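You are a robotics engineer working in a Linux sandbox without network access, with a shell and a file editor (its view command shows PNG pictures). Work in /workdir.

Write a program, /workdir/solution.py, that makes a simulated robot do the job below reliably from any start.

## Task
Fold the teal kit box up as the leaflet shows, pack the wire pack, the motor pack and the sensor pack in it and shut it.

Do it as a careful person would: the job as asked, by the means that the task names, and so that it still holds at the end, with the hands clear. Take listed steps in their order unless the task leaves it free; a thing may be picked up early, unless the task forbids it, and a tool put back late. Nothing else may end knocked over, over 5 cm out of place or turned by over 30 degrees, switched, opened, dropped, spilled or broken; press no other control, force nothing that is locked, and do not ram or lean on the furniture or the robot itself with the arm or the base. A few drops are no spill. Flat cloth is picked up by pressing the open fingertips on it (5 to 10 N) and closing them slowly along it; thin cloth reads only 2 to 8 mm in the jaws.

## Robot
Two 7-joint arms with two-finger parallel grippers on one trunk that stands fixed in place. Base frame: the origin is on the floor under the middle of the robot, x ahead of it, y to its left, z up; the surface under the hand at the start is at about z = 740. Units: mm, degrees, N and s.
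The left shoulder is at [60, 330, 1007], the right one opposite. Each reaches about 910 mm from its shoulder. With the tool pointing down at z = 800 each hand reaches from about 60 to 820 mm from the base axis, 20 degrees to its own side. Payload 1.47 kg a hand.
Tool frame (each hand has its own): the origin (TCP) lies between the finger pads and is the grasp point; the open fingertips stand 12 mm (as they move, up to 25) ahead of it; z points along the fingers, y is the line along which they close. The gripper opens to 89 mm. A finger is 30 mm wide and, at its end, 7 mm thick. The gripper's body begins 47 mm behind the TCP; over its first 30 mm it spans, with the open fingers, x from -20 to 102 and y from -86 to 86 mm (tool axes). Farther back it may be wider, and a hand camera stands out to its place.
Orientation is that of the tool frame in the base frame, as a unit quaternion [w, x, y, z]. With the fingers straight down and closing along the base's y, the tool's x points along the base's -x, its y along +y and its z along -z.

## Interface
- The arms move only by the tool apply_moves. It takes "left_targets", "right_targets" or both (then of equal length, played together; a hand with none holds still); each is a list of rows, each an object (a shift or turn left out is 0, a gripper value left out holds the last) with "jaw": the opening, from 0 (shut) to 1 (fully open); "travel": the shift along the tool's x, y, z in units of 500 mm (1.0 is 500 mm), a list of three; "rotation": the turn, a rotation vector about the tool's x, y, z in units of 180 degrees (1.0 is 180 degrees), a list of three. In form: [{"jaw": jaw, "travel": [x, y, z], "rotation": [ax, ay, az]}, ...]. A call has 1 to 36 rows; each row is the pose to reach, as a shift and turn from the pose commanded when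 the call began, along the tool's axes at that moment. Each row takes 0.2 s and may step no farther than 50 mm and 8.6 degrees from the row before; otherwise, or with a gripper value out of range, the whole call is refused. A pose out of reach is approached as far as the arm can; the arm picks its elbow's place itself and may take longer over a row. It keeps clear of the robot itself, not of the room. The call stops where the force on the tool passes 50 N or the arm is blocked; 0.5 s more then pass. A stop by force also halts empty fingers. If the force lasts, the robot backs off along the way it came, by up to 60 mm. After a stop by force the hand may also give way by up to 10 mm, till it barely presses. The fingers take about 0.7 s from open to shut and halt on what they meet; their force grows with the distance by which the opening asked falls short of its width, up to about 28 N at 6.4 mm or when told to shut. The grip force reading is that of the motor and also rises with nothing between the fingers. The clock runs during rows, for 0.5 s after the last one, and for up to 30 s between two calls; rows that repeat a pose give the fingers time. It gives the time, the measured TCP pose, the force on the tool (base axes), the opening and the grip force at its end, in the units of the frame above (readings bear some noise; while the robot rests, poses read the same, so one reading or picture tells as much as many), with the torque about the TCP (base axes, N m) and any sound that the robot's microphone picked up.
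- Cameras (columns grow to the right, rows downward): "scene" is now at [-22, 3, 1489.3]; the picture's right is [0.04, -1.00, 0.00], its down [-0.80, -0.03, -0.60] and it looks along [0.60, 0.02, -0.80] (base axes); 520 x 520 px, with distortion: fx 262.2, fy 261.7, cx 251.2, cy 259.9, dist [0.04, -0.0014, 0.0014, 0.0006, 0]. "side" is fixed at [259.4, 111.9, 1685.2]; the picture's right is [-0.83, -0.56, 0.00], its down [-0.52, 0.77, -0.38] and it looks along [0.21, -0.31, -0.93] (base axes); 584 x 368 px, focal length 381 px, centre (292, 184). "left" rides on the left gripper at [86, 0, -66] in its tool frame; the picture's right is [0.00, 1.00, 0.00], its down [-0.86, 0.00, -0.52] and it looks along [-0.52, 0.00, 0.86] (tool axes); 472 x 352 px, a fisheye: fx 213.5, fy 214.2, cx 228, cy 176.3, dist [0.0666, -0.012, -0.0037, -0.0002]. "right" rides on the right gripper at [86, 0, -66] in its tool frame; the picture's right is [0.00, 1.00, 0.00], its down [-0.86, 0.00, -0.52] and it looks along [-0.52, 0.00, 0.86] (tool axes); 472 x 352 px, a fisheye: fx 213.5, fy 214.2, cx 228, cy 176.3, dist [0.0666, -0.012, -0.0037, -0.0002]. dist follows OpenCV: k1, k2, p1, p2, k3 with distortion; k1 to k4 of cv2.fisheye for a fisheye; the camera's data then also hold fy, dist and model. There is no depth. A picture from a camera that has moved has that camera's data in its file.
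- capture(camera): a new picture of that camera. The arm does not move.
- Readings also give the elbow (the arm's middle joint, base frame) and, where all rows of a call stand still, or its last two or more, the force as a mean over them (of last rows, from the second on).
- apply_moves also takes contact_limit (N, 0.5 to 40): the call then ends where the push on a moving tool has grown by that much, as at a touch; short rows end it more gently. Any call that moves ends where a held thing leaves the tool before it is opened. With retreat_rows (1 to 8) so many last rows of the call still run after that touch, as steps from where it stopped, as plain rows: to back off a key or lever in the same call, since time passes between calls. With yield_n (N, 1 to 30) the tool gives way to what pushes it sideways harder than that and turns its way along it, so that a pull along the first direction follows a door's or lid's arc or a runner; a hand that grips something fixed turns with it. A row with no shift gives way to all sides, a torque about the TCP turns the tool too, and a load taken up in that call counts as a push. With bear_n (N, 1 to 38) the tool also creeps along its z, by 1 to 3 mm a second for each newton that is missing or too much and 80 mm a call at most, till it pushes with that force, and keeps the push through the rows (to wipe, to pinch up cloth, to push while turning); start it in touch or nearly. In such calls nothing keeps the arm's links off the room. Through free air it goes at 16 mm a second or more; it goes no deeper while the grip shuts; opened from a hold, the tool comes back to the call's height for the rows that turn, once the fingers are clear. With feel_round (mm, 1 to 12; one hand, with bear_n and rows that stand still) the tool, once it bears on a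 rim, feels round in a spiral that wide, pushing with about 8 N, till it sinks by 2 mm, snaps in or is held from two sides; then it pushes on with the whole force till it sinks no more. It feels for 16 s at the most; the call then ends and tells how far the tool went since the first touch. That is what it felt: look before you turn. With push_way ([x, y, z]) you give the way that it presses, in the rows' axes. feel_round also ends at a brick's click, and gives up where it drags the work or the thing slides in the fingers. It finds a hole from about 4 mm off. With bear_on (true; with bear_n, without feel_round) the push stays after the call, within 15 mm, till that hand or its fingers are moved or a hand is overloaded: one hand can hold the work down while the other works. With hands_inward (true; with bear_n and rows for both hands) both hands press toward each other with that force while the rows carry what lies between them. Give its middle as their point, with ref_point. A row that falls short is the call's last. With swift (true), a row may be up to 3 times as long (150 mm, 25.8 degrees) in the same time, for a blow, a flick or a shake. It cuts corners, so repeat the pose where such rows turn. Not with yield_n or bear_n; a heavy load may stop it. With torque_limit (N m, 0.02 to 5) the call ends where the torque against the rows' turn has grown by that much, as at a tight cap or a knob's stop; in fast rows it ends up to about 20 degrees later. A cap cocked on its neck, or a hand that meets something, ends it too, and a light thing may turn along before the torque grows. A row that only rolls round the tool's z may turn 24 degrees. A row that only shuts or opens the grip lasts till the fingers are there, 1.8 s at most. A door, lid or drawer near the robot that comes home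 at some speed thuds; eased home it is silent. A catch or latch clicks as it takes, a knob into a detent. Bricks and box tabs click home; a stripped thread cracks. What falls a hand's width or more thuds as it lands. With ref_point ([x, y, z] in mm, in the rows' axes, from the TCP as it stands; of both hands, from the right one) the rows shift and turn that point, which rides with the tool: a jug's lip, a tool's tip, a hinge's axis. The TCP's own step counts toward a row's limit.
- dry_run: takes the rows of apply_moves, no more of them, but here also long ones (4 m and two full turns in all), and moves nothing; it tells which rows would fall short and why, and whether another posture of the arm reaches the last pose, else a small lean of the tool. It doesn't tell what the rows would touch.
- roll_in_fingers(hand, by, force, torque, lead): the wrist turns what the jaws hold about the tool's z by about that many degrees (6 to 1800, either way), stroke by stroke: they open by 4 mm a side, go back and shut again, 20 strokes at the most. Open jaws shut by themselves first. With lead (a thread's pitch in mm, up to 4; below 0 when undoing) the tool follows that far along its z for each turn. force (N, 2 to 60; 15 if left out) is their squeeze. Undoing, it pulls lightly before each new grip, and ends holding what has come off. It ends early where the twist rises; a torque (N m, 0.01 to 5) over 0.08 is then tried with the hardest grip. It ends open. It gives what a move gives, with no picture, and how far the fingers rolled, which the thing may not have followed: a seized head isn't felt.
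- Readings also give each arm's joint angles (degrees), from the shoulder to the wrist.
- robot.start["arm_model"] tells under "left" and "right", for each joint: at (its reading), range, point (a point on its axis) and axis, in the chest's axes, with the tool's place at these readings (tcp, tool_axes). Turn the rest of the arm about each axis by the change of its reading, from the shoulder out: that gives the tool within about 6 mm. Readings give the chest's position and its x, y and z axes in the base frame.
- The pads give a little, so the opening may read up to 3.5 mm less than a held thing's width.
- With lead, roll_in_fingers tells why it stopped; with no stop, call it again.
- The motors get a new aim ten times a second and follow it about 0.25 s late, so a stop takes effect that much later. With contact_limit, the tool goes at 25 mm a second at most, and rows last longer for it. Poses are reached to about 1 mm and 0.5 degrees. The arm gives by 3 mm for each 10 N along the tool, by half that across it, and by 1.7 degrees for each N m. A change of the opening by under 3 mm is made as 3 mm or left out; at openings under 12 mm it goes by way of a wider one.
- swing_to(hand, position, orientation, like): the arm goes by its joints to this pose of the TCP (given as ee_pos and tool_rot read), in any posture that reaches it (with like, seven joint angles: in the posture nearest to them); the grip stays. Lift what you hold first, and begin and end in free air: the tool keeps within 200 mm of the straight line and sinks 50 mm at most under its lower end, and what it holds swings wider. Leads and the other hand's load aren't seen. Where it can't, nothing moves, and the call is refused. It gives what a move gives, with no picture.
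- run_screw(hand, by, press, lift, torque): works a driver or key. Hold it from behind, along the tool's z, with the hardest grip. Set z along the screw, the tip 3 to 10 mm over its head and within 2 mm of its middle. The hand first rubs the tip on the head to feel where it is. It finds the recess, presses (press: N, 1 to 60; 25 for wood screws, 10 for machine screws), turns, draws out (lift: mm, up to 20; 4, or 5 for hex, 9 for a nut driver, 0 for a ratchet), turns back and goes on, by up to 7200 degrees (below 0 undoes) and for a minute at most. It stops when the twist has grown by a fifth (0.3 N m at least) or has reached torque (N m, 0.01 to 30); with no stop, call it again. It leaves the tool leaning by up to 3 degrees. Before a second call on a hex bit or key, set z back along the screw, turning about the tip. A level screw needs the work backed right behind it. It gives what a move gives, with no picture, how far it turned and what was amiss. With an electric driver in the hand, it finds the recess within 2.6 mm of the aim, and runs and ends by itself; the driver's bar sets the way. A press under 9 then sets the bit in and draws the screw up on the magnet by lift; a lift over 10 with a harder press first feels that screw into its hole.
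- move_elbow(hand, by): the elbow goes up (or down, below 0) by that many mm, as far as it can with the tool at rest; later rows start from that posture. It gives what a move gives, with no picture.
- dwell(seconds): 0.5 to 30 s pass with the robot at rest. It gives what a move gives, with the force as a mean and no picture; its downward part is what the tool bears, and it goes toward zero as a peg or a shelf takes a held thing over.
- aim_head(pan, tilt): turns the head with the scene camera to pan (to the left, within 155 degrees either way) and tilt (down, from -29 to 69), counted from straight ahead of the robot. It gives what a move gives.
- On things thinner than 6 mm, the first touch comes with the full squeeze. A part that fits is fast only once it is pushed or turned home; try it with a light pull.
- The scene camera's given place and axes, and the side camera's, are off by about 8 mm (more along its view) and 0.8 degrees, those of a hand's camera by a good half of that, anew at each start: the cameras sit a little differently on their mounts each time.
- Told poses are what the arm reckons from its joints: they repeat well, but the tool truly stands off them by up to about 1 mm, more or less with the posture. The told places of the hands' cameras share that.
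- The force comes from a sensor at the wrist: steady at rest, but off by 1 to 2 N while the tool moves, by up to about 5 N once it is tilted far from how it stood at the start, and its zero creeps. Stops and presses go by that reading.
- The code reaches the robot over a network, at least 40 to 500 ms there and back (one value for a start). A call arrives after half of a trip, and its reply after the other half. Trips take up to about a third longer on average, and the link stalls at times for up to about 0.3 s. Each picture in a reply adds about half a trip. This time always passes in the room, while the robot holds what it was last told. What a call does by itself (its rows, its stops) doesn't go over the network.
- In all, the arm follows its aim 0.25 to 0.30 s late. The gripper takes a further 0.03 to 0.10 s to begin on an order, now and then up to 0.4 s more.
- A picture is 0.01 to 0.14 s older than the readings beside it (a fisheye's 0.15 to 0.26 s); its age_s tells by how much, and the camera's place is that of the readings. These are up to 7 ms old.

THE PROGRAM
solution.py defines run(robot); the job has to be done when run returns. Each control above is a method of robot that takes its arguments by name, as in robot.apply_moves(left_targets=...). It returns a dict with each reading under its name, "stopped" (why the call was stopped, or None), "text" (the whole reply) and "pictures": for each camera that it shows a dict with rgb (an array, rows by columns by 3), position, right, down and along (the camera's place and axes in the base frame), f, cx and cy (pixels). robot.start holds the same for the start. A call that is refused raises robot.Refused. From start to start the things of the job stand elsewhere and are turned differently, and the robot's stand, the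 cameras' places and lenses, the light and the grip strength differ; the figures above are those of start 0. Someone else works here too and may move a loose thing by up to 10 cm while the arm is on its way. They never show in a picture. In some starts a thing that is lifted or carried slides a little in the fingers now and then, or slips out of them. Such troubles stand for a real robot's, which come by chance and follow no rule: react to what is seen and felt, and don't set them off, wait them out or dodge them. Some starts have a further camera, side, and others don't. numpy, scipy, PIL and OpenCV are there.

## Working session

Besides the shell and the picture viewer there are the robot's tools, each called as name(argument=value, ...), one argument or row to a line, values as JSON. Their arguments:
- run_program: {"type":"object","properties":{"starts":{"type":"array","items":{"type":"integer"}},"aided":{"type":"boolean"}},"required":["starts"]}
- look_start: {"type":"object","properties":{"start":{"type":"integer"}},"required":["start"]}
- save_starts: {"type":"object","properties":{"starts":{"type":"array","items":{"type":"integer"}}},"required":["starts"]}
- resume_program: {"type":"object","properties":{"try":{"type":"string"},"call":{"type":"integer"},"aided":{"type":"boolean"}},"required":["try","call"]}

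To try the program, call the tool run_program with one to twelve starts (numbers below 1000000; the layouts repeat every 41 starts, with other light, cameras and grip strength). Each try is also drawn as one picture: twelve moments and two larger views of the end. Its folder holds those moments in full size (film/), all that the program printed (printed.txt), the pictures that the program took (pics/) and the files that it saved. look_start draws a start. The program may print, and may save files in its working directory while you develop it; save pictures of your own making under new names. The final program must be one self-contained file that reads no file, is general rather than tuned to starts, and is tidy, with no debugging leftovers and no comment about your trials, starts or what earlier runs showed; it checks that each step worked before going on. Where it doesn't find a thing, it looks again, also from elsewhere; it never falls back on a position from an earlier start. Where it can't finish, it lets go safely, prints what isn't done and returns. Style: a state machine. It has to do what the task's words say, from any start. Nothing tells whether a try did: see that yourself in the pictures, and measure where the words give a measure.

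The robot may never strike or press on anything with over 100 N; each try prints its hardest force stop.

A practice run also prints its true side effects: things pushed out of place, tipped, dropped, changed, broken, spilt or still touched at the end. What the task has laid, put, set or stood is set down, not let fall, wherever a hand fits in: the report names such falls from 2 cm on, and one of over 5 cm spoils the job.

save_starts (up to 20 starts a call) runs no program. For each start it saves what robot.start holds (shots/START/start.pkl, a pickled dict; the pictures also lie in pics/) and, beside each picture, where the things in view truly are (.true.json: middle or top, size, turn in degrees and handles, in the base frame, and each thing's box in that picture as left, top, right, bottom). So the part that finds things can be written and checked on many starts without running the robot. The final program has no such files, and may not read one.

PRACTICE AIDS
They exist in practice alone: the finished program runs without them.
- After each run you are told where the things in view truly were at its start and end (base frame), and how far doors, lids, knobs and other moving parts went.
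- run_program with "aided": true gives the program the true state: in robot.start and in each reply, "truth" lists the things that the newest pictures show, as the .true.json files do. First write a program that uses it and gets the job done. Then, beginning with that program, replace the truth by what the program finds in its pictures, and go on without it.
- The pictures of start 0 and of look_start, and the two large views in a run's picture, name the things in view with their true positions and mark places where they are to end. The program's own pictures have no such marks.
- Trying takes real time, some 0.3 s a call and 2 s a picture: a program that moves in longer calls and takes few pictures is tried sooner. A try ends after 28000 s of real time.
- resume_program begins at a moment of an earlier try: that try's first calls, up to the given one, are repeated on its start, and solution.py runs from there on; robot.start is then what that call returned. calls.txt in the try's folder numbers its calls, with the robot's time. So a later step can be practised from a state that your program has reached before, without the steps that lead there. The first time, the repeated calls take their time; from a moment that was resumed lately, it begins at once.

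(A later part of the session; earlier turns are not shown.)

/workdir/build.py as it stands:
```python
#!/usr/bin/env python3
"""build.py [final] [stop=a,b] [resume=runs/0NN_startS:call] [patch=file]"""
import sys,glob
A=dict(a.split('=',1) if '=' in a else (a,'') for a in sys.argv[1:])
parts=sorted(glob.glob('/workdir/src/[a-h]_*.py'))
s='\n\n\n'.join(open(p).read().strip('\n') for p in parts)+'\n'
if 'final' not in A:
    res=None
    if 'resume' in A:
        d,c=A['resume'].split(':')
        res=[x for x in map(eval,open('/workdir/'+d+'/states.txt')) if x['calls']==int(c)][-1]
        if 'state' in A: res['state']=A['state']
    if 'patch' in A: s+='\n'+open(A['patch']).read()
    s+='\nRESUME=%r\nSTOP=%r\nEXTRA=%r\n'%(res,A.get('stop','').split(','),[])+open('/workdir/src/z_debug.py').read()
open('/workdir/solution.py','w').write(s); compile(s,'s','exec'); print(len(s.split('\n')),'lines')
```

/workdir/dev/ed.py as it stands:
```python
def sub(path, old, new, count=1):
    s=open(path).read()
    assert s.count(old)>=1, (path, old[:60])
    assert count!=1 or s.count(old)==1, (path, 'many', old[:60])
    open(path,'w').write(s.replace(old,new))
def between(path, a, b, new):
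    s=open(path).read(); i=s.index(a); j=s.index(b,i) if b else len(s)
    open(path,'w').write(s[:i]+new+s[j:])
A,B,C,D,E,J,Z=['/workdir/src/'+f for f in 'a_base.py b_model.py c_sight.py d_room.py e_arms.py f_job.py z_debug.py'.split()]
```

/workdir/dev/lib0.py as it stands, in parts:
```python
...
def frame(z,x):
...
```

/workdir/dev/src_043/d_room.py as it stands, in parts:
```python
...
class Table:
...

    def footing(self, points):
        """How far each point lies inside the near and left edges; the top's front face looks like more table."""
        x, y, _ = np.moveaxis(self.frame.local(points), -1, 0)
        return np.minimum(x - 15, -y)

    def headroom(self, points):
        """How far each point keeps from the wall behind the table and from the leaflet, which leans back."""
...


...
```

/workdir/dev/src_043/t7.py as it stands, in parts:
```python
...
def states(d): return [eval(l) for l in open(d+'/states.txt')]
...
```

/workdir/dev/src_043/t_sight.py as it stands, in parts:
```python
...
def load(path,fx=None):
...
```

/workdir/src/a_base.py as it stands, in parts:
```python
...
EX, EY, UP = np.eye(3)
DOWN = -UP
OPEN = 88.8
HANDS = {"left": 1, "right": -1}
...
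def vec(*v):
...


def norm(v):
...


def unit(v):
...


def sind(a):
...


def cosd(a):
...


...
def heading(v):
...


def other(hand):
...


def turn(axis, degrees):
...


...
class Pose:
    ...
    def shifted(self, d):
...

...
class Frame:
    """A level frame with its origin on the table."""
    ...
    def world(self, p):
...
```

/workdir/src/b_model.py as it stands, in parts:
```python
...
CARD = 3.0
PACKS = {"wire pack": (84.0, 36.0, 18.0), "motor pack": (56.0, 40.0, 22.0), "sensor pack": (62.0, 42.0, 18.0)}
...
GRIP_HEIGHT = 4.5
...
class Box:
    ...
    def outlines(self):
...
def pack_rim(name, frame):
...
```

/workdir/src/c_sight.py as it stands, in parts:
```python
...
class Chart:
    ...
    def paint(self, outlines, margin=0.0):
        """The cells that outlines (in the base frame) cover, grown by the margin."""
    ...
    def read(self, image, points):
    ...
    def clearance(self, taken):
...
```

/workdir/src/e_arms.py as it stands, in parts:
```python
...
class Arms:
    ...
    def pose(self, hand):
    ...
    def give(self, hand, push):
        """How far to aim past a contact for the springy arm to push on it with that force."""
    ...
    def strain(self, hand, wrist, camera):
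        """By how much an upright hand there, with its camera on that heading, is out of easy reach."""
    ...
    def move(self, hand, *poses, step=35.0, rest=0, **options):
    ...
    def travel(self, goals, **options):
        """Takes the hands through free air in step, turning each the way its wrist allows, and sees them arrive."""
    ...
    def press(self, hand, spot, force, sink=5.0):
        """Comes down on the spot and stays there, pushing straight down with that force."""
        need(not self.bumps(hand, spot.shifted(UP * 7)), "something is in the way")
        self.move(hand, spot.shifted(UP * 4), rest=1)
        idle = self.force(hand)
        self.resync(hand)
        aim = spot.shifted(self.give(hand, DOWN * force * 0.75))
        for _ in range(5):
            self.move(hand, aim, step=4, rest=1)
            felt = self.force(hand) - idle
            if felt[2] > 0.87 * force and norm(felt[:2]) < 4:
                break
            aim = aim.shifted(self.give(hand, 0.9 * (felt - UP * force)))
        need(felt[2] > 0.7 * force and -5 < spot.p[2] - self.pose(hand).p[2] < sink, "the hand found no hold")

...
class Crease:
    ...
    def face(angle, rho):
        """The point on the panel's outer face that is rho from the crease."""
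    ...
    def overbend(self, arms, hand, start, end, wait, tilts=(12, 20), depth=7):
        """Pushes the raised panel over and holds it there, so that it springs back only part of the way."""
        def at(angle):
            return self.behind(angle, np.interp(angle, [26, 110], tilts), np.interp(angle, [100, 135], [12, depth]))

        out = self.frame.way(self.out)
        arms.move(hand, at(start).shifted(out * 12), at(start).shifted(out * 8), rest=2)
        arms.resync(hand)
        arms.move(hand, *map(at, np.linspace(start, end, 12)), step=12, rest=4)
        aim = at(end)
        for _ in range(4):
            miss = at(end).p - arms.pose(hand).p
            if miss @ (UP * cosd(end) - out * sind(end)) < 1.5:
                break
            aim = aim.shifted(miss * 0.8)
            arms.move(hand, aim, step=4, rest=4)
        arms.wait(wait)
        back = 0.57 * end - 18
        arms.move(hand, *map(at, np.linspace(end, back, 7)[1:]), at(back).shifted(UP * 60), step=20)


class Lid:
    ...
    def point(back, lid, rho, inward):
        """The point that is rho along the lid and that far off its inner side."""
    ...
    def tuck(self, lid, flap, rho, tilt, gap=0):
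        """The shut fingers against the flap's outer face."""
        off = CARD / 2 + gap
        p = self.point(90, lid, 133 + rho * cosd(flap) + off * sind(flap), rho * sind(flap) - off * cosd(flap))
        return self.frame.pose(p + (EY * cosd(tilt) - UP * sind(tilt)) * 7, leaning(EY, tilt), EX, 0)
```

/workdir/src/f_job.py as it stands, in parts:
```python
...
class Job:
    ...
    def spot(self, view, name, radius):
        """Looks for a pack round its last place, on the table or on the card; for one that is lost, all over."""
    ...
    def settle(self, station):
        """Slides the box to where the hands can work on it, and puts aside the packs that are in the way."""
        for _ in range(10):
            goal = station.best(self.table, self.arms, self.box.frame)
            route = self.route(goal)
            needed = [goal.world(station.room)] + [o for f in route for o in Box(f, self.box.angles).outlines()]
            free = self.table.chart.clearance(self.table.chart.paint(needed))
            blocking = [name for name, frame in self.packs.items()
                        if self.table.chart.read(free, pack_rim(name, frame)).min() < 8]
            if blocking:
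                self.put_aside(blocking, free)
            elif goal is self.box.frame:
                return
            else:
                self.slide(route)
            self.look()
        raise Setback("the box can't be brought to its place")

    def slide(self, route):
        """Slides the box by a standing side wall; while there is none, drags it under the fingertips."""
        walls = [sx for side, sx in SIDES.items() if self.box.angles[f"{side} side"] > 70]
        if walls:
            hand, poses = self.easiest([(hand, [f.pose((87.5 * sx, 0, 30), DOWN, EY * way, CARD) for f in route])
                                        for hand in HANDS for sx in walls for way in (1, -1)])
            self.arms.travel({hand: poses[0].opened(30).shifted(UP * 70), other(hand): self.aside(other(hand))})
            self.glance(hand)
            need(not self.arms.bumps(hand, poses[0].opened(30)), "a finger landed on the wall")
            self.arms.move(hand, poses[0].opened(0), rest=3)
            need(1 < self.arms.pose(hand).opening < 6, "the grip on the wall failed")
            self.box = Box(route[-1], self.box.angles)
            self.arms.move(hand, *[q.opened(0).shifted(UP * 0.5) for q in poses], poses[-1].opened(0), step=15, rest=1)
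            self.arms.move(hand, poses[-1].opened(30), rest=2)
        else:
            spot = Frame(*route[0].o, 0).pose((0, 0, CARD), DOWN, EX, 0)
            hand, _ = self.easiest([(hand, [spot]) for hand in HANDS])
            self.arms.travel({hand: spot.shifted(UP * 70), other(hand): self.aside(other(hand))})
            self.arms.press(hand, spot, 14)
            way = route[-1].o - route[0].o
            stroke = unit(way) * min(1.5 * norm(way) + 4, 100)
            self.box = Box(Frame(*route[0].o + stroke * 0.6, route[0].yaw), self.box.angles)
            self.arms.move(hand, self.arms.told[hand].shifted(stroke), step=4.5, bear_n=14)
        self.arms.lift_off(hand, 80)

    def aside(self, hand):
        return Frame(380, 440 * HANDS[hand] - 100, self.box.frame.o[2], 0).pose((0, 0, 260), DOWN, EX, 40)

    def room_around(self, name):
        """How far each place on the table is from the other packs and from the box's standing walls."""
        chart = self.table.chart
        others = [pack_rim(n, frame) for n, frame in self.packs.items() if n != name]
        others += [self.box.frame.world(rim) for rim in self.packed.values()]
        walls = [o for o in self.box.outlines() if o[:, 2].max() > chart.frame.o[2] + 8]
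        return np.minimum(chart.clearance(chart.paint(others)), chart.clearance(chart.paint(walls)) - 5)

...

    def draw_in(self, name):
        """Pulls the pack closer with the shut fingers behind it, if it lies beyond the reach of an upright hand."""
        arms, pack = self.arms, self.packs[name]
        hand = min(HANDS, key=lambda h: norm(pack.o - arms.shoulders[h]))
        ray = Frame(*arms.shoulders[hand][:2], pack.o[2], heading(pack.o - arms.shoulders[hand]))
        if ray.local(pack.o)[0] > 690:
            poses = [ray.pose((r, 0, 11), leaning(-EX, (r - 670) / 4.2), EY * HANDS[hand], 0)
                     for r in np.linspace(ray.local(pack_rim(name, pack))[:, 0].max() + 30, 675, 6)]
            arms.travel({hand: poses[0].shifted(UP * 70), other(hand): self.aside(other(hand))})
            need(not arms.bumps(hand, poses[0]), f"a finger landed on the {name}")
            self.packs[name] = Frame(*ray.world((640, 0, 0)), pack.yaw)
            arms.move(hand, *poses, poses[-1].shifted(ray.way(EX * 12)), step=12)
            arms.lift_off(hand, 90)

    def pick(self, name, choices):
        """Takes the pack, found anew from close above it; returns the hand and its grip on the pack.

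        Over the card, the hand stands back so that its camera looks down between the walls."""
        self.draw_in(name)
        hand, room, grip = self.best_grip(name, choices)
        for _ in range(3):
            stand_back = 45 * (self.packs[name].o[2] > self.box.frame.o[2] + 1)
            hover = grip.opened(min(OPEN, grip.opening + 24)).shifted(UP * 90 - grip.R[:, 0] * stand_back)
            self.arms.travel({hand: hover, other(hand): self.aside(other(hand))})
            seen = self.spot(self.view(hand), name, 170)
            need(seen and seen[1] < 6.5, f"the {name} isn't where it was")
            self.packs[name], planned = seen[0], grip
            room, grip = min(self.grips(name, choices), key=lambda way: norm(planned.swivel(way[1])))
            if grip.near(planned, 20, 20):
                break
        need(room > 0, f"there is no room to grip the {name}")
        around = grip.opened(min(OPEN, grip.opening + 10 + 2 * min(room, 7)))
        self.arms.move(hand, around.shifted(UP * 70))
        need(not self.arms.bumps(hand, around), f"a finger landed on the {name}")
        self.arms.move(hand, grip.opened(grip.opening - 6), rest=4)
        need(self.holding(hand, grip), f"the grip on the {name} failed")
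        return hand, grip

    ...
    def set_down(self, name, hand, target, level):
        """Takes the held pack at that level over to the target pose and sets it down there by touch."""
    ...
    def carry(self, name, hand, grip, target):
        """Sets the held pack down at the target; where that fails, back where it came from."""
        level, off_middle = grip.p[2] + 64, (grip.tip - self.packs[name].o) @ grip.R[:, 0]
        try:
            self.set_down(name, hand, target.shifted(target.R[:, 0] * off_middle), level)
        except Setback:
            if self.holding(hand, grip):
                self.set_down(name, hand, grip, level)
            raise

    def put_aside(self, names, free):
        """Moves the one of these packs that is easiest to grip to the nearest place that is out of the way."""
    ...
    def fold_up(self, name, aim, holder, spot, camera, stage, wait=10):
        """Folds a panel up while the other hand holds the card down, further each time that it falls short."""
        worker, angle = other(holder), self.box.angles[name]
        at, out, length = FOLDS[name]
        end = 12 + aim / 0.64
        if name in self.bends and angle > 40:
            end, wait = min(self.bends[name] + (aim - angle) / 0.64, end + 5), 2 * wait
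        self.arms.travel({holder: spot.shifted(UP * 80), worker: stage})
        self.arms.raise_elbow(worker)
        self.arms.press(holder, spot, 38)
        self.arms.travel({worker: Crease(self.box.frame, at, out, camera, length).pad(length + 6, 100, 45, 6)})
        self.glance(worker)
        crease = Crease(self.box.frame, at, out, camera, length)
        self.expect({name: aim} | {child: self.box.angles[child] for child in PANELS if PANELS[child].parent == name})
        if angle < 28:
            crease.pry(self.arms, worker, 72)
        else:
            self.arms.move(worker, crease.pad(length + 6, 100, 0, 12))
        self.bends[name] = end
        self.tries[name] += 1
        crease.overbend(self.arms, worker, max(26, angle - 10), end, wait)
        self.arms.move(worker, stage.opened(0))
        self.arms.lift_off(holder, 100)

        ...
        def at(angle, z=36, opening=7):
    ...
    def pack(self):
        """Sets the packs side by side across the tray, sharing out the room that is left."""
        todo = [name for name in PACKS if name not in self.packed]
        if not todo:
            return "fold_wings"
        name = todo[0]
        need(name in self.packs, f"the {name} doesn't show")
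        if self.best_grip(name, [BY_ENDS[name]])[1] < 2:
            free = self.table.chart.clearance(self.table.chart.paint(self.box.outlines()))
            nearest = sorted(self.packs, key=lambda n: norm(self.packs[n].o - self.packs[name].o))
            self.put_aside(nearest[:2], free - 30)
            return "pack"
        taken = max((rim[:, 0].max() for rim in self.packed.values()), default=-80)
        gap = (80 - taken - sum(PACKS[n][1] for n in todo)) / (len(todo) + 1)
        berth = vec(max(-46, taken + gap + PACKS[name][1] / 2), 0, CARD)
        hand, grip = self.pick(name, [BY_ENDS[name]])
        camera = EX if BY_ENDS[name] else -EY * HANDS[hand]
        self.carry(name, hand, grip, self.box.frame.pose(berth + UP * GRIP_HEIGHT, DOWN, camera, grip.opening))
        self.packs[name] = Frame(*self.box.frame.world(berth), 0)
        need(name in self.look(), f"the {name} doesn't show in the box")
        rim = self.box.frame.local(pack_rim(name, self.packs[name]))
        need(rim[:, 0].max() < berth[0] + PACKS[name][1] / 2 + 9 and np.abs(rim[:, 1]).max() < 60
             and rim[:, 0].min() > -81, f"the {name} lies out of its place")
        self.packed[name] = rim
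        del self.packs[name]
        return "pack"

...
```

```bash
cd /workdir && for d in runs/03[89]_* runs/04*_*; do n=$(grep -c "^  pick" $d/log.txt); s=$(grep -i "SETBACK" $d/log.txt | sed 's/ *SETBACK #[0-9]* //' | cut -c1-60 | sort | uniq -c | awk '{$1=$1};1' | tr '\n' ';'); echo "$(basename $d) picks=$n $s"; done | cut -c1-230
```

```text
038_start1 picks=6 3 a finger landed on the far back ear;
038_start13 picks=3 1 a hand can't get to its place;1 stopped in row 9 (left hand): the force on the tool passed i;1 the box has moved;2 the box isn't where it was;
038_start21 picks=4 1 stopped in row 16 (right hand): the force on the tool passed;1 the edge slipped off the finger;1 the sensor pack can't be sighted;
038_start22 picks=4 1 a finger landed on the wire pack;1 a hand can't get to its place;1 stopped in row 5 (right hand): the force on the tool passed;1 the box has moved;1 the box isn't where it was;
038_start27 picks=0 3 a finger landed on the near back ear;
039_start1 picks=10 1 the box can't be brought to its place;1 the grip on the wire pack failed;
039_start13 picks=6 1 stopped in row 3 (left hand): the force on the tool passed i;3 the finger missed the edge;
039_start21 picks=5 3 a hand can't get to its place;1 stopped in row 14 (right hand): the force on the tool passed;
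039_start22 picks=4 1 the edge slipped off the finger;1 the finger missed the edge;
039_start27 picks=4 1 stopped in row 5 (right hand): the held thing left the tool;;3 the edge slipped off the finger;
040_start22 picks=0 
041_start22 picks=0 
042_start1 picks=12 1 stopped in row 4 (left hand): the held thing left the tool;;1 stopped in row 4 (right hand): the held thing left the tool;;
042_start13 picks=6 1 a hand can't get to its place;1 stopped in row 5 (left hand): the force on the tool passed i;1 the grip on the wire pack failed;
042_start16 picks=5 1 a finger landed on the motor pack;
042_start19 picks=6 
042_start2 picks=5 
042_start21 picks=5 6 a finger landed on the wall;1 stopped in row 12 (right hand): the force on the tool passed;1 stopped in row 24 (right hand): the force on the tool passed;1 the hand found no hold;1 the inner wall's tabs didn'
042_start27 picks=2 7 a hand can't get to its place;1 the grip on the sensor pack failed;
042_start32 picks=7 1 stopped in row 24 (right hand): the force on the tool passed;1 stopped in row 4 (left hand): the held thing left the tool;;8 the box isn't where it was;1 the hand found no hold;
042_start34 picks=7 1 a hand can't get to its place;4 stopped in row 24 (right hand): the force on the tool passed;6 the box isn't where it was;
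042_start36 picks=7 9 the box has moved;1 the grip on the sensor pack failed;
043_start13 picks=6 1 a hand can't get to its place;1 the grip on the wire pack failed;
043_start21 picks=5 1 stopped in row 12 (right hand): the force on the tool passed;1 the hand found no hold;
043_start27 picks=3 1 stopped in row 2 (left hand): the arm was blocked (hand on s;10 the box isn't where it was;
043_start3 picks=2 1 stopped in row 2 (left hand): the force on the tool passed i;2 stopped in row 4 (left hand): the force on the tool passed i;6 the finger missed the edge;
043_start32 picks=6 
043_start34 picks=6 1 the grip on the motor pack failed;
043_start36 picks=6 
043_start5 picks=0 10 the views of the blank disagree;
043_start6 picks=8 1 a finger landed on the motor pack;1 stopped in row 15 (right hand): the held thing left the tool;1 the sensor pack lies out of its place;1 the sensor pack met something on its way down;5 there is no room to gr
043_start7 picks=6 
043_start8 picks=5 1 the motor pack slipped out;
043_start9 picks=6 1 stopped in row 14 (right hand): the held thing left the tool;1 stopped in row 5 (left hand): the force on the tool passed i;
044_start10 picks=4 1 the grip on the wire pack failed;
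044_start11 picks=5 
044_start12 picks=5 1 stopped in row 3 (left hand): the force on the tool passed i;1 stopped in row 7 (right hand): the held thing left the tool;;
044_start14 picks=6 
044_start15 picks=4 1 a finger landed on the sensor pack;
044_start17 picks=3 1 the grip on the motor pack failed;
044_start21 picks=4 5 a finger landed on the far side;
044_start27 picks=0 10 a finger landed on the far side;
044_start3 picks=2 10 a finger landed on the far side;
044_start5 picks=2 10 the box has moved;
044_start6 picks=6 
044_start9 picks=1 10 a finger landed on the far side;1 the grip on the wire pack failed;
045_start12 picks=0 
046_start18 picks=4 1 the inner wall is stuck on the ears;
046_start20 picks=3 1 stopped in row 3 (right hand): the force on the tool passed;1 the finger missed the edge;
046_start21 picks=5 1 stopped in row 16 (right hand): the force on the tool passed;
046_start23 picks=5 1 the grip on the sensor pack failed;
046_start24 picks=5 1 a finger landed on the sensor pack;
046_start25 picks=3 
046_start26 picks=6 
046_start27 picks=3 1 stopped in row 2 (left hand): the arm was blocked (hand on s;
046_start28 picks=10 
046_start3 picks=5 1 the hand found no hold;1 the wire pack isn't where it was;
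046_start5 picks=9 9 a hand can't get to its place;
046_start9 picks=5 
```

```bash
cd /workdir && ls shots | tr '\n' ' '; cat src/t4.py | head -20; python3 - <<'E'
import json,glob
names={}
for d in sorted(glob.glob('/workdir/shots/*')):
    for f in glob.glob(d+'/pics/*.true.json')+glob.glob(d+'/*.true.json'):
        T=json.load(open(f)); T=T if isinstance(T,list) else T.get('things',T)
        for t in T:
            if 'teal' in t['name'] or 'pack' in t['name']: continue
            c=t.get('centre') or t.get('top') or t.get('pivot')
            names.setdefault(t['name'],{})[d.split('/')[-1]]=[round(x) for x in c] if c else None
for n,v in names.items():
    near=[(k,c) for k,c in v.items() if c and abs(c[1])<950 and c[0]<1000]
    print(n,len(v),near[:6] if 'leaflet' not in n else '')
E
```

```text
0 1 10 11 12 13 14 15 16 17 18 19 2 20 21 22 23 24 25 26 27 28 29 3 30 31 32 33 34 35 36 37 38 39 4 40 5 6 7 8 9 exec(open('/workdir/src/t_sight.py').read())
class R: pass
o=''
for s in (list(map(int,sys.argv[1:])) or range(41)):
    r=pickle.load(open('/workdir/shots/%d/start.pkl'%s,'rb')); T=truth(s); R.start=r; A=Arms(R)
    fx={c:np.zeros(6) for c in ('left','right','scene')}
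    v=View('scene',r['pictures']['scene'],fx)
    b=search_box(v,Box(Frame(400,0,740,0)),range(0,360,5)); b=fit_box([v],b,reaches=(5,3,2))
    t=Table(v,b)
    if s==1: t.leaflet=(332,-716,-232)
    f=b.frame; c=[S.cost(t,A,f.o,f.yaw) for S in FIRST_SIDE.values()]
    g=list(FIRST_SIDE.values())[int(np.argmin(c))].best(t,A,f)
    o='%d (%.0f %.0f %.0f) T(%.0f %.0f): %.0f/%.0f%s'%(s,*f.o[:2],f.yaw,*t.frame.o[:2],*c,'' if g is f else str((g.o-f.o)[:2].round()))
    for S in (WALLS,WINGS,LID):
        h=S.best(t,A,g); o+=' | '+('' if h is g else '%.0f %.0f %.0f '%(*h.o[:2],h.yaw))+'c%.0f'%S.cost(t,A,h.o,h.yaw); g=h
    print(o)
ceiling light key 16 [('1', [770, 275, 1100]), ('11', [739, 50, 1100]), ('12', [789, 50, 1100]), ('16', [739, 50, 1100]), ('21', [789, -50, 1100]), ('24', [739, 100, 1100])]
door lever 4 [('1', [503, 589, 1021]), ('12', [822, 462, 1021]), ('3', [772, 412, 1021]), ('39', [822, 561, 1021])]
box leaflet 25 
```

```bash
cd /workdir && cp -r src dev/src_046 && python3 - <<'E'
exec(open('dev/ed.py').read())
# press: capped depth
sub(E,'''        aim = spot.shifted(self.give(hand, DOWN * force * 0.75))
        for _ in range(5):
            self.move(hand, aim, step=4, rest=1)
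''','''        beyond = self.give(hand, DOWN * force * 0.75)
        for _ in range(5):
            self.move(hand, spot.shifted(unit(beyond) * min(norm(beyond), 36)), step=4, rest=1)
''')
sub(E,'''            aim = aim.shifted(self.give(hand, 0.9 * (felt - UP * force)))
''','''            beyond += self.give(hand, 0.9 * (felt - UP * force))
''')
# overbend: shut the fingers above the edge first
sub(E,'''        arms.move(hand, at(start).shifted(out * 12), at(start).shifted(out * 8), rest=2)
''','''        arms.move(hand, *[at(start).shifted(out * 14 + UP * 28)] * 5, at(start).shifted(out * 12),
                  at(start).shifted(out * 8), rest=2)
''')
sub(E,'''        """The shut fingers against the flap's outer face."""
        off = CARD / 2 + gap
        p = self.point(90, lid, 133''','''        """The shut fingers against the flap's outer face; their push makes the back wall give a little."""
        off = CARD / 2 + gap
        p = self.point(86, lid + 4, 133''')
sub(J,'if angle < 28:\n            crease.pry','if angle < 17:\n            crease.pry')
sub(J,'self.arms.told[hand].shifted(stroke), step=4.5, bear_n=14)','self.arms.told[hand].shifted(stroke), step=4.5)')
# approach
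sub(J,'''    def aside(self, hand):
        return Frame(380, 440 * HANDS[hand] - 100, self.box.frame.o[2], 0).pose((0, 0, 260), DOWN, EX, 40)
''','''    def approach(self, hand, pose):
        """Takes the hand to the pose, and the other one out of its way."""
        aside = Frame(270, -560 * HANDS[hand], self.box.frame.o[2], 0).pose((0, 0, 260), DOWN, EX, 40)
        self.arms.travel({hand: pose, other(hand): aside})
''')
import re
s=open(J).read()
s,n=re.subn(r'self\.arms\.travel\(\{hand: (.*?),\s+other\(hand\): self\.aside\(other\(hand\)\)\}\)',r'self.approach(hand, \1)',s); print(n)
s,n=re.subn(r'arms\.travel\(\{hand: (.*?),\s+other\(hand\): self\.aside\(other\(hand\)\)\}\)',r'self.approach(hand, \1)',s); print(n)
open(J,'w').write(s)
# table helpers
sub(D,'''    def footing(self, points):''','''    def clear_of(self, outlines):
        """How far each place on the table is from these outlines."""
        return self.chart.clearance(self.chart.paint(outlines))

    def footing(self, points):''')
sub(J,'''            free = self.table.chart.clearance(self.table.chart.paint(needed))
            blocking = [name for name, frame in self.packs.items()
                        if self.table.chart.read(free, pack_rim(name, frame)).min() < 8]
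            if blocking:
                self.put_aside(blocking, free)
''','''            if blocking := self.packs_near(needed, 8):
                self.put_aside(blocking, self.table.clear_of(needed))
''')
between(J,'    def room_around(self, name):','    def draw_in(self, name):','''    def packs_near(self, outlines, gap):
        free = self.table.clear_of(outlines)
        return [name for name, frame in self.packs.items()
                if self.table.chart.read(free, pack_rim(name, frame)).min() < gap]

    def room_around(self, name):
        """How far each place on the table is from the other packs and from the box's standing walls."""
        others = [pack_rim(n, frame) for n, frame in self.packs.items() if n != name]
        others += [self.box.frame.world(rim) for rim in self.packed.values()]
        walls = [o for o in self.box.outlines() if o[:, 2].max() > self.box.frame.o[2] + 8]
        return np.minimum(self.table.clear_of(others), self.table.clear_of(walls) - 5)

    def mouth(self, name, grip):
        """The opening that just fits round the pack, which is wider for a grip that comes askew."""
        skew = abs((heading(grip.R[:, 0]) - self.packs[name].yaw + 45) % 90 - 45)
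        return (grip.opening + 30 * sind(skew)) / cosd(skew)

    def grips(self, name, choices):
        """The ways to grip the pack, by its ends or across, each with the room that the hand has there.

        Where there is little room, the grip moves off the pack's middle, or comes askew and turns it as it shuts."""
        free = self.room_around(name)

        def room(q):
            half = self.mouth(name, q) / 2 + 13
            fingers = q.tip + vec(*product((-15, 0, 15), (-half, half), [0])) @ q.R.T
            body = q.p + vec((112, -30, -55), (112, 30, -55), (0, -88, -70), (0, 88, -70)) @ q.R.T
            return min(self.table.chart.read(free, fingers).min() - 1,
                       self.table.headroom(np.vstack([body, fingers])).min())

        for lengthwise, way in product(choices, (1, -1)):
            span, camera = PACKS[name][0 if lengthwise else 1], (EY if lengthwise else EX) * way
            ways = [self.packs[name].pose(camera * off + UP * GRIP_HEIGHT, DOWN, turn(UP, skew) @ camera, span)
                    for off, skew in ((0, 0), (-9, 0), (9, 0), (0, -16), (0, 16), (0, -32), (0, 32))]
            grip = max((q for q in ways if self.mouth(name, q) < 78), key=lambda q: min(room(q), 3))
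            yield room(grip), grip

    def best_grip(self, name, choices):
        """The hand that suits best and has failed least, the room for its grip, and that grip."""
        def drawback(choice):
            hand, room, q = choice
            yaw = heading(q.R[:, 0])
            return (500 * (room <= 0) + 3 * max(0, 15 - room) + self.arms.strain(hand, q.p, yaw)
                    + 0.05 * abs(yaw + 20 * HANDS[hand]) + 0.02 * norm(q.p - self.arms.shoulders[hand])
                    + self.mouth(name, q) - q.opening + 8 * self.tries[name, hand])

        return min(((hand, *grip) for grip in self.grips(name, choices) for hand in HANDS), key=drawback)

''')
sub(J,'''        hand, room, grip = self.best_grip(name, choices)
        for _ in range(3):''','''        hand, room, grip = self.best_grip(name, choices)
        self.tries[name, hand] += 1
        for _ in range(3):''')
sub(J,'min(OPEN, grip.opening + 24))','min(OPEN, self.mouth(name, grip) + 24))')
sub(J,'min(OPEN, grip.opening + 10 + 2 * min(room, 7))','min(OPEN, self.mouth(name, grip) + 10 + 2 * min(room, 7))')
sub(J,'''                self.set_down(name, hand, grip, level)
            raise
''','''                self.set_down(name, hand, grip, level)
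            raise
        self.tries[name, hand] -= 1
''')
sub(J,'''            free = self.table.chart.clearance(self.table.chart.paint(self.box.outlines()))
            nearest = sorted(self.packs, key=lambda n: norm(self.packs[n].o - self.packs[name].o))
            self.put_aside(nearest[:2], free - 30)
''','''            crowd = self.packs_near([pack_rim(name, self.packs[name])], 24)
            self.put_aside(crowd, self.table.clear_of(self.box.outlines()) - 30)
''')
E
grep -n "aside\|approach" src/f_job.py; python3 - <<'E'
for s,st in ((21,('fold_sides','raise_lid','shut_lid')),(28,('pack',)),(5,('fold_sides',))):
    print(s,[(d['calls'],d['state'][:7]) for d in map(eval,open('/workdir/runs/046_start%d/states.txt'%s)) if d['state'] in st][:12])
E
```

```text
4
1
62:        """Takes the head's picture, each time from another vantage, with the arms drawn aside in their plain posture."""
116:        """Slides the box to where the hands can work on it, and puts aside the packs that are in the way."""
122:                self.put_aside(blocking, self.table.clear_of(needed))
136:            self.approach(hand, poses[0].opened(30).shifted(UP * 70))
147:            self.approach(hand, spot.shifted(UP * 70))
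155:    def approach(self, hand, pose):
157:        aside = Frame(270, -560 * HANDS[hand], self.box.frame.o[2], 0).pose((0, 0, 260), DOWN, EX, 40)
158:        self.arms.travel({hand: pose, other(hand): aside})
216:            self.approach(hand, poses[0].shifted(UP * 70))
232:            self.approach(hand, hover)
274:    def put_aside(self, names, free):
460:                self.approach(hand, place.pose((0, 0, height), DOWN, EX, OPEN))
565:            self.put_aside(crowd, self.table.clear_of(self.box.outlines()) - 30)
21 [(33, 'fold_si'), (50, 'fold_si'), (85, 'fold_si'), (106, 'fold_si'), (182, 'fold_si'), (523, 'raise_l'), (543, 'raise_l'), (543, 'shut_li'), (584, 'raise_l'), (584, 'shut_li'), (602, 'raise_l'), (602, 'shut_li')]
28 [(269, 'pack'), (280, 'pack'), (291, 'pack'), (302, 'pack'), (313, 'pack'), (324, 'pack'), (335, 'pack'), (346, 'pack'), (357, 'pack'), (368, 'pack')]
5 [(32, 'fold_si'), (63, 'fold_si'), (88, 'fold_si'), (113, 'fold_si'), (138, 'fold_si'), (163, 'fold_si'), (188, 'fold_si'), (213, 'fold_si'), (238, 'fold_si'), (263, 'fold_si')]
```

```bash
cd /workdir && ./build.py resume=runs/046_start21:584 && python3 -c "import ast;ast.parse(open('solution.py').read())"
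```

```text
1813 lines
```

resume_program(
  try="046_start21",
  call=584,
  aided=true,
)

```text
start 21: the program ran to its end; ended at 1405 s after 19 calls; force stops 1, the hardest at 50 N; side effects: none; picture: runs/047_start21/film.png
truly, at the start (base frame, mm): teal kit box middle [377.0, -262.0, 741.0], turned -157.0 degrees; wire pack middle [336.0, 66.0, 749.0], turned -146.0 degrees; teal kit box inside top [378.0, -264.0, 743.0], turned -157.0 degrees; motor pack middle [455.0, 6.0, 751.0], turned 161.0 degrees; sensor pack middle [631.0, 22.0, 749.0], turned -63.0 degrees; teal kit box back wall middle [415.0, -352.0, 741.0], turned to -0.0 degrees (shut 90.0, open 0.0); teal kit box left back ear middle [518.0, -308.0, 741.0], turned to 0.0 degrees (shut 90.0, open 0.0); teal kit box lid middle [450.0, -437.0, 741.0], turned to -0.0 degrees (shut 90.0, open 0.0); teal kit box right back ear middle [311.0, -394.0, 741.0], turned to 0.0 degrees (shut 90.0, open 0.0); teal kit box left side middle [481.0, -219.0, 741.0], turned to -0.0 degrees (shut 90.0, open 0.0); teal kit box left front ear middle [443.0, -129.0, 741.0], turned to -0.0 degrees (shut 90.0, open 0.0); teal kit box left lid wing middle [545.0, -401.0, 741.0], turned to 0.0 degrees (shut 90.0, open 0.0); teal kit box right side middle [274.0, -305.0, 741.0], turned to -0.0 degrees (shut 90.0, open 0.0); ceiling light key middle [789.0, -50.0, 1100.0], slid to -0.0 (shut 0.0, open 2.0); teal kit box right lid wing middle [358.0, -478.0, 741.0], turned to 0.0 degrees (shut 90.0, open 0.0); box leaflet middle [692.0, -347.0, 873.0], turned -90.0 degrees
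truly, at the end (base frame, mm): teal kit box middle [418.0, 13.0, 741.0], turned -177.0 degrees; wire pack middle [371.0, 6.0, 752.0], turned -86.0 degrees; teal kit box inside top [418.0, 11.0, 743.0], turned -177.0 degrees; motor pack middle [415.0, 12.0, 754.0], turned -86.0 degrees; sensor pack middle [469.0, 15.0, 752.0], turned -87.0 degrees; teal kit box wall top middle [414.0, 81.0, 792.0], turned to 93.8 degrees (shut 90.0, open 0.0); teal kit box front wall middle [414.0, 85.0, 767.0], turned to 89.5 degrees (shut 90.0, open 0.0); teal kit box inner wall middle [414.0, 78.0, 767.0], turned to 85.4 degrees (shut 90.0, open 0.0); teal kit box lid flap middle [415.0, 73.0, 765.0], turned to 84.5 degrees (shut 90.0, open 0.0); teal kit box lid middle [418.0, 6.0, 789.0], turned to 95.1 degrees (shut 90.0, open 0.0); teal kit box right front ear middle [357.0, 78.0, 767.0], turned to 89.6 degrees (shut 90.0, open 0.0); teal kit box left front ear middle [471.0, 84.0, 767.0], turned to 89.6 degrees (shut 90.0, open 0.0); teal kit box right lid wing middle [336.0, 4.0, 770.0], turned to 89.6 degrees (shut 90.0, open 0.0); teal kit box right side middle [331.0, 9.0, 767.0], turned to 89.8 degrees (shut 90.0, open 0.0); teal kit box left lid wing middle [500.0, 12.0, 770.0], turned to 89.1 degrees (shut 90.0, open 0.0); teal kit box left side middle [504.0, 18.0, 767.0], turned to 89.8 degrees (shut 90.0, open 0.0)
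truly, parts that move: teal kit box back wall turns from 90 (shut) to 0 (open) degrees: -0 at the start, -0.4 to 90.5 on the way, 87.7 at the end; teal kit box left back ear turns from 90 (shut) to 0 (open) degrees: 0 at the start, -69 to 145.8 on the way, 89.5 at the end; teal kit box lid turns from 90 (shut) to 0 (open) degrees: -0 at the start, -0.2 to 95.1 on the way, 95.1 at the end; teal kit box right back ear turns from 90 (shut) to 0 (open) degrees: 0 at the start, -27.9 to 146.1 on the way, 89.5 at the end; teal kit box left side turns from 90 (shut) to 0 (open) degrees: -0 at the start, -0 to 157.9 on the way, 89.8 at the end; teal kit box left front ear turns from 90 (shut) to 0 (open) degrees: -0 at the start, -69 to 147.9 on the way, 89.6 at the end; teal kit box left lid wing turns from 90 (shut) to 0 (open) degrees: 0 at the start, 0 to 151.9 on the way, 89.1 at the end; teal kit box right side turns from 90 (shut) to 0 (open) degrees: -0 at the start, -0 to 146.3 on the way, 89.8 at the end
The box is folded, packed and shut.
```

```bash
cd /workdir && ./build.py
```

```text
1813 lines
```

run_program(
  starts=[0,4,28,29,30,31,33,35,37,38,39,40],
  aided=true,
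)

```text
start 0: the program ran to its end; ended at 1191 s after 573 calls; force stops 0; side effects: none; picture: runs/048_start0/film.png
truly, at the start (base frame, mm): teal kit box middle [406.0, -171.0, 741.0], turned 178.0 degrees; wire pack middle [482.0, 66.0, 749.0], turned -66.0 degrees; teal kit box inside top [406.0, -173.0, 743.0], turned 178.0 degrees; motor pack middle [600.0, 105.0, 751.0], turned 123.0 degrees; sensor pack middle [630.0, 4.0, 749.0], turned 116.0 degrees; teal kit box inner wall middle [410.0, -17.0, 741.0], turned to -0.0 degrees (shut 90.0, open 0.0); teal kit box wall top middle [409.0, -45.0, 741.0], turned to -0.0 degrees (shut 90.0, open 0.0); teal kit box front wall middle [409.0, -74.0, 741.0], turned to -0.0 degrees (shut 90.0, open 0.0); teal kit box left front ear middle [521.0, -77.0, 741.0], turned to -0.0 degrees (shut 90.0, open 0.0); teal kit box back wall middle [403.0, -269.0, 741.0], turned to -0.0 degrees (shut 90.0, open 0.0); teal kit box right back ear middle [291.0, -265.0, 741.0], turned to 0.0 degrees (shut 90.0, open 0.0); teal kit box lid middle [400.0, -361.0, 741.0], turned to -0.0 degrees (shut 90.0, open 0.0); teal kit box right front ear middle [297.0, -71.0, 741.0], turned to -0.0 degrees (shut 90.0, open 0.0); teal kit box right side middle [294.0, -168.0, 741.0], turned to -0.0 degrees (shut 90.0, open 0.0); teal kit box left back ear middle [515.0, -271.0, 741.0], turned to 0.0 degrees (shut 90.0, open 0.0); teal kit box left side middle [518.0, -175.0, 741.0], turned to -0.0 degrees (shut 90.0, open 0.0)
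truly, at the end (base frame, mm): teal kit box middle [451.0, 3.0, 741.0], turned 180.0 degrees; wire pack middle [404.0, 1.0, 752.0], turned 90.0 degrees; teal kit box inside top [451.0, 2.0, 743.0], turned 180.0 degrees; sensor pack middle [500.0, 2.0, 752.0], turned 90.0 degrees; teal kit box wall top middle [451.0, 72.0, 792.0], turned to 94.8 degrees (shut 90.0, open 0.0); teal kit box front wall middle [451.0, 75.0, 767.0], turned to 89.5 degrees (shut 90.0, open 0.0); teal kit box lid middle [451.0, -4.0, 790.0], turned to 94.4 degrees (shut 90.0, open 0.0); teal kit box inner wall middle [451.0, 68.0, 767.0], turned to 84.3 degrees (shut 90.0, open 0.0); teal kit box lid flap middle [451.0, 64.0, 767.0], turned to 85.3 degrees (shut 90.0, open 0.0); teal kit box left front ear middle [508.0, 72.0, 767.0], turned to 89.6 degrees (shut 90.0, open 0.0); teal kit box right front ear middle [394.0, 72.0, 767.0], turned to 89.6 degrees (shut 90.0, open 0.0); teal kit box left lid wing middle [534.0, -2.0, 771.0], turned to 88.0 degrees (shut 90.0, open 0.0); teal kit box right lid wing middle [369.0, -1.0, 771.0], turned to 89.5 degrees (shut 90.0, open 0.0); teal kit box left side middle [538.0, 3.0, 767.0], turned to 89.8 degrees (shut 90.0, open 0.0); teal kit box right side middle [364.0, 3.0, 767.0], turned to 89.8 degrees (shut 90.0, open 0.0); teal kit box back wall middle [451.0, -69.0, 767.0], turned to 87.6 degrees (shut 90.0, open 0.0)
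truly, parts that move: teal kit box inner wall turns from 90 (shut) to 0 (open) degrees: -0 at the start, -0 to 109.7 on the way, 84.3 at the end; teal kit box wall top turns from 90 (shut) to 0 (open) degrees: -0 at the start, -0 to 144.7 on the way, 94.8 at the end; teal kit box front wall turns from 90 (shut) to 0 (open) degrees: -0 at the start, -0.1 to 90.8 on the way, 89.5 at the end; teal kit box left front ear turns from 90 (shut) to 0 (open) degrees: -0 at the start, -32 to 146.1 on the way, 89.6 at the end; teal kit box back wall turns from 90 (shut) to 0 (open) degrees: -0 at the start, -0.9 to 90.5 on the way, 87.6 at the end; teal kit box right back ear turns from 90 (shut) to 0 (open) degrees: 0 at the start, -61.3 to 147.2 on the way, 89.5 at the end; teal kit box lid turns from 90 (shut) to 0 (open) degrees: -0 at the start, -0.1 to 94.4 on the way, 94.4 at the end; teal kit box right front ear turns from 90 (shut) to 0 (open) degrees: -0 at the start, -61.3 to 147 on the way, 89.6 at the end
Setback in fold_sides: stopped in row 4 (left hand): the held thing left the tool; the commanded pose is now the measured one
The box is folded, packed and shut.

start 4: the program ran to its end; ended at 1060 s after 481 calls; force stops 0; side effects: none; picture: runs/048_start4/film.png
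truly, at the start (base frame, mm): teal kit box middle [429.0, -30.0, 741.0], turned -174.0 degrees; wire pack middle [366.0, 233.0, 749.0], turned 128.0 degrees; teal kit box inside top [429.0, -31.0, 743.0], turned -174.0 degrees; motor pack middle [526.0, 251.0, 751.0], turned -37.0 degrees; sensor pack middle [625.0, 259.0, 749.0], turned 125.0 degrees; teal kit box back wall middle [439.0, -126.0, 741.0], turned to -0.0 degrees (shut 90.0, open 0.0); teal kit box left back ear middle [551.0, -114.0, 741.0], turned to 0.0 degrees (shut 90.0, open 0.0); teal kit box left side middle [540.0, -17.0, 741.0], turned to -0.0 degrees (shut 90.0, open 0.0); teal kit box lid middle [449.0, -218.0, 741.0], turned to -0.0 degrees (shut 90.0, open 0.0); box leaflet middle [687.0, -130.0, 873.0], turned -91.0 degrees; teal kit box right back ear middle [328.0, -138.0, 741.0], turned to 0.0 degrees (shut 90.0, open 0.0); teal kit box right side middle [317.0, -42.0, 741.0], turned to -0.0 degrees (shut 90.0, open 0.0); teal kit box left lid wing middle [550.0, -210.0, 741.0], turned to 0.0 degrees (shut 90.0, open 0.0); teal kit box front wall middle [418.0, 67.0, 741.0], turned to -0.0 degrees (shut 90.0, open 0.0); teal kit box right lid wing middle [349.0, -232.0, 741.0], turned to 0.0 degrees (shut 90.0, open 0.0); teal kit box left front ear middle [530.0, 79.0, 741.0], turned to -0.0 degrees (shut 90.0, open 0.0)
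truly, at the end (base frame, mm): teal kit box middle [433.0, -2.0, 741.0], turned 180.0 degrees; wire pack middle [385.0, -3.0, 752.0], turned 90.0 degrees; teal kit box inside top [433.0, -3.0, 743.0], turned 180.0 degrees; motor pack middle [428.0, -1.0, 754.0], turned -90.0 degrees; sensor pack middle [483.0, -3.0, 752.0], turned 89.0 degrees; teal kit box wall top middle [433.0, 67.0, 792.0], turned to 90.7 degrees (shut 90.0, open 0.0); teal kit box front wall middle [433.0, 70.0, 767.0], turned to 89.4 degrees (shut 90.0, open 0.0); teal kit box inner wall middle [433.0, 63.0, 767.0], turned to 88.5 degrees (shut 90.0, open 0.0); teal kit box lid flap middle [433.0, 59.0, 767.0], turned to 85.3 degrees (shut 90.0, open 0.0); teal kit box lid middle [433.0, -9.0, 790.0], turned to 94.4 degrees (shut 90.0, open 0.0); teal kit box right front ear middle [376.0, 67.0, 767.0], turned to 89.6 degrees (shut 90.0, open 0.0); teal kit box left front ear middle [490.0, 67.0, 767.0], turned to 89.6 degrees (shut 90.0, open 0.0); teal kit box right lid wing middle [350.0, -6.0, 771.0], turned to 88.2 degrees (shut 90.0, open 0.0); teal kit box left lid wing middle [515.0, -7.0, 771.0], turned to 88.4 degrees (shut 90.0, open 0.0); teal kit box right side middle [346.0, -1.0, 767.0], turned to 89.6 degrees (shut 90.0, open 0.0); teal kit box left side middle [519.0, -2.0, 767.0], turned to 89.6 degrees (shut 90.0, open 0.0)
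truly, parts that move: teal kit box back wall turns from 90 (shut) to 0 (open) degrees: -0 at the start, -0.3 to 90.5 on the way, 87.6 at the end; teal kit box left back ear turns from 90 (shut) to 0 (open) degrees: 0 at the start, -55.3 to 143.1 on the way, 89.4 at the end; teal kit box left side turns from 90 (shut) to 0 (open) degrees: -0 at the start, -0 to 153.8 on the way, 89.6 at the end; teal kit box lid turns from 90 (shut) to 0 (open) degrees: -0 at the start, -0.1 to 94.4 on the way, 94.4 at the end; teal kit box right back ear turns from 90 (shut) to 0 (open) degrees: 0 at the start, -29.1 to 145.3 on the way, 89.5 at the end; teal kit box right side turns from 90 (shut) to 0 (open) degrees: -0 at the start, -0 to 147.1 on the way, 89.6 at the end; teal kit box left lid wing turns from 90 (shut) to 0 (open) degrees: 0 at the start, 0 to 150.1 on the way, 88.4 at the end; teal kit box front wall turns from 90 (shut) to 0 (open) degrees: -0 at the start, -0.1 to 90.5 on the way, 89.4 at the end
Setback in fold_wings: a hand can't get to its place
The box is folded, packed and shut.

start 28: the program ran to its end; ended at 815 s after 380 calls; force stops 0; side effects: none; picture: runs/048_start28/film.png
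truly, at the start (base frame, mm): teal kit box middle [416.0, -70.0, 741.0], turned 161.0 degrees; wire pack middle [620.0, 204.0, 749.0], turned -146.0 degrees; teal kit box inside top [415.0, -72.0, 743.0], turned 161.0 degrees; motor pack middle [394.0, 189.0, 751.0], turned -105.0 degrees; sensor pack middle [523.0, 220.0, 749.0], turned 54.0 degrees; box leaflet middle [688.0, -81.0, 873.0], turned -93.0 degrees; teal kit box left side middle [521.0, -107.0, 741.0], turned to -0.0 degrees (shut 90.0, open 0.0); teal kit box left back ear middle [489.0, -199.0, 741.0], turned to 0.0 degrees (shut 90.0, open 0.0); teal kit box left front ear middle [553.0, -15.0, 741.0], turned to -0.0 degrees (shut 90.0, open 0.0); teal kit box back wall middle [383.0, -162.0, 741.0], turned to -0.0 degrees (shut 90.0, open 0.0); teal kit box front wall middle [448.0, 22.0, 741.0], turned to -0.0 degrees (shut 90.0, open 0.0); teal kit box wall top middle [457.0, 49.0, 741.0], turned to -0.0 degrees (shut 90.0, open 0.0); teal kit box inner wall middle [467.0, 76.0, 741.0], turned to -0.0 degrees (shut 90.0, open 0.0); teal kit box left lid wing middle [448.0, -285.0, 741.0], turned to 0.0 degrees (shut 90.0, open 0.0); teal kit box right side middle [310.0, -33.0, 741.0], turned to -0.0 degrees (shut 90.0, open 0.0); teal kit box lid middle [353.0, -249.0, 741.0], turned to -0.0 degrees (shut 90.0, open 0.0)
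truly, at the end (base frame, mm): teal kit box middle [408.0, -72.0, 741.0], turned 180.0 degrees; wire pack middle [620.0, 204.0, 749.0], turned -146.0 degrees; teal kit box inside top [408.0, -74.0, 743.0], turned 180.0 degrees; motor pack middle [394.0, 189.0, 751.0], turned -105.0 degrees; sensor pack middle [523.0, 220.0, 749.0], turned 54.0 degrees; teal kit box wall top middle [408.0, -3.0, 793.0], turned to 83.3 degrees (shut 90.0, open 0.0); teal kit box inner wall middle [408.0, -7.0, 768.0], turned to 95.9 degrees (shut 90.0, open 0.0); teal kit box front wall middle [408.0, 0.0, 767.0], turned to 89.5 degrees (shut 90.0, open 0.0); teal kit box left front ear middle [465.0, -4.0, 767.0], turned to 89.6 degrees (shut 90.0, open 0.0); teal kit box right front ear middle [350.0, -4.0, 767.0], turned to 89.6 degrees (shut 90.0, open 0.0); teal kit box lid middle [407.0, -261.0, 742.0], turned to -0.0 degrees (shut 90.0, open 0.0); teal kit box right back ear middle [349.0, -144.0, 767.0], turned to 81.9 degrees (shut 90.0, open 0.0); teal kit box left back ear middle [466.0, -143.0, 767.0], turned to 84.5 degrees (shut 90.0, open 0.0); teal kit box back wall middle [408.0, -169.0, 742.0], turned to 0.0 degrees (shut 90.0, open 0.0); teal kit box left side middle [494.0, -72.0, 767.0], turned to 89.9 degrees (shut 90.0, open 0.0); teal kit box right side middle [321.0, -72.0, 767.0], turned to 89.6 degrees (shut 90.0, open 0.0)
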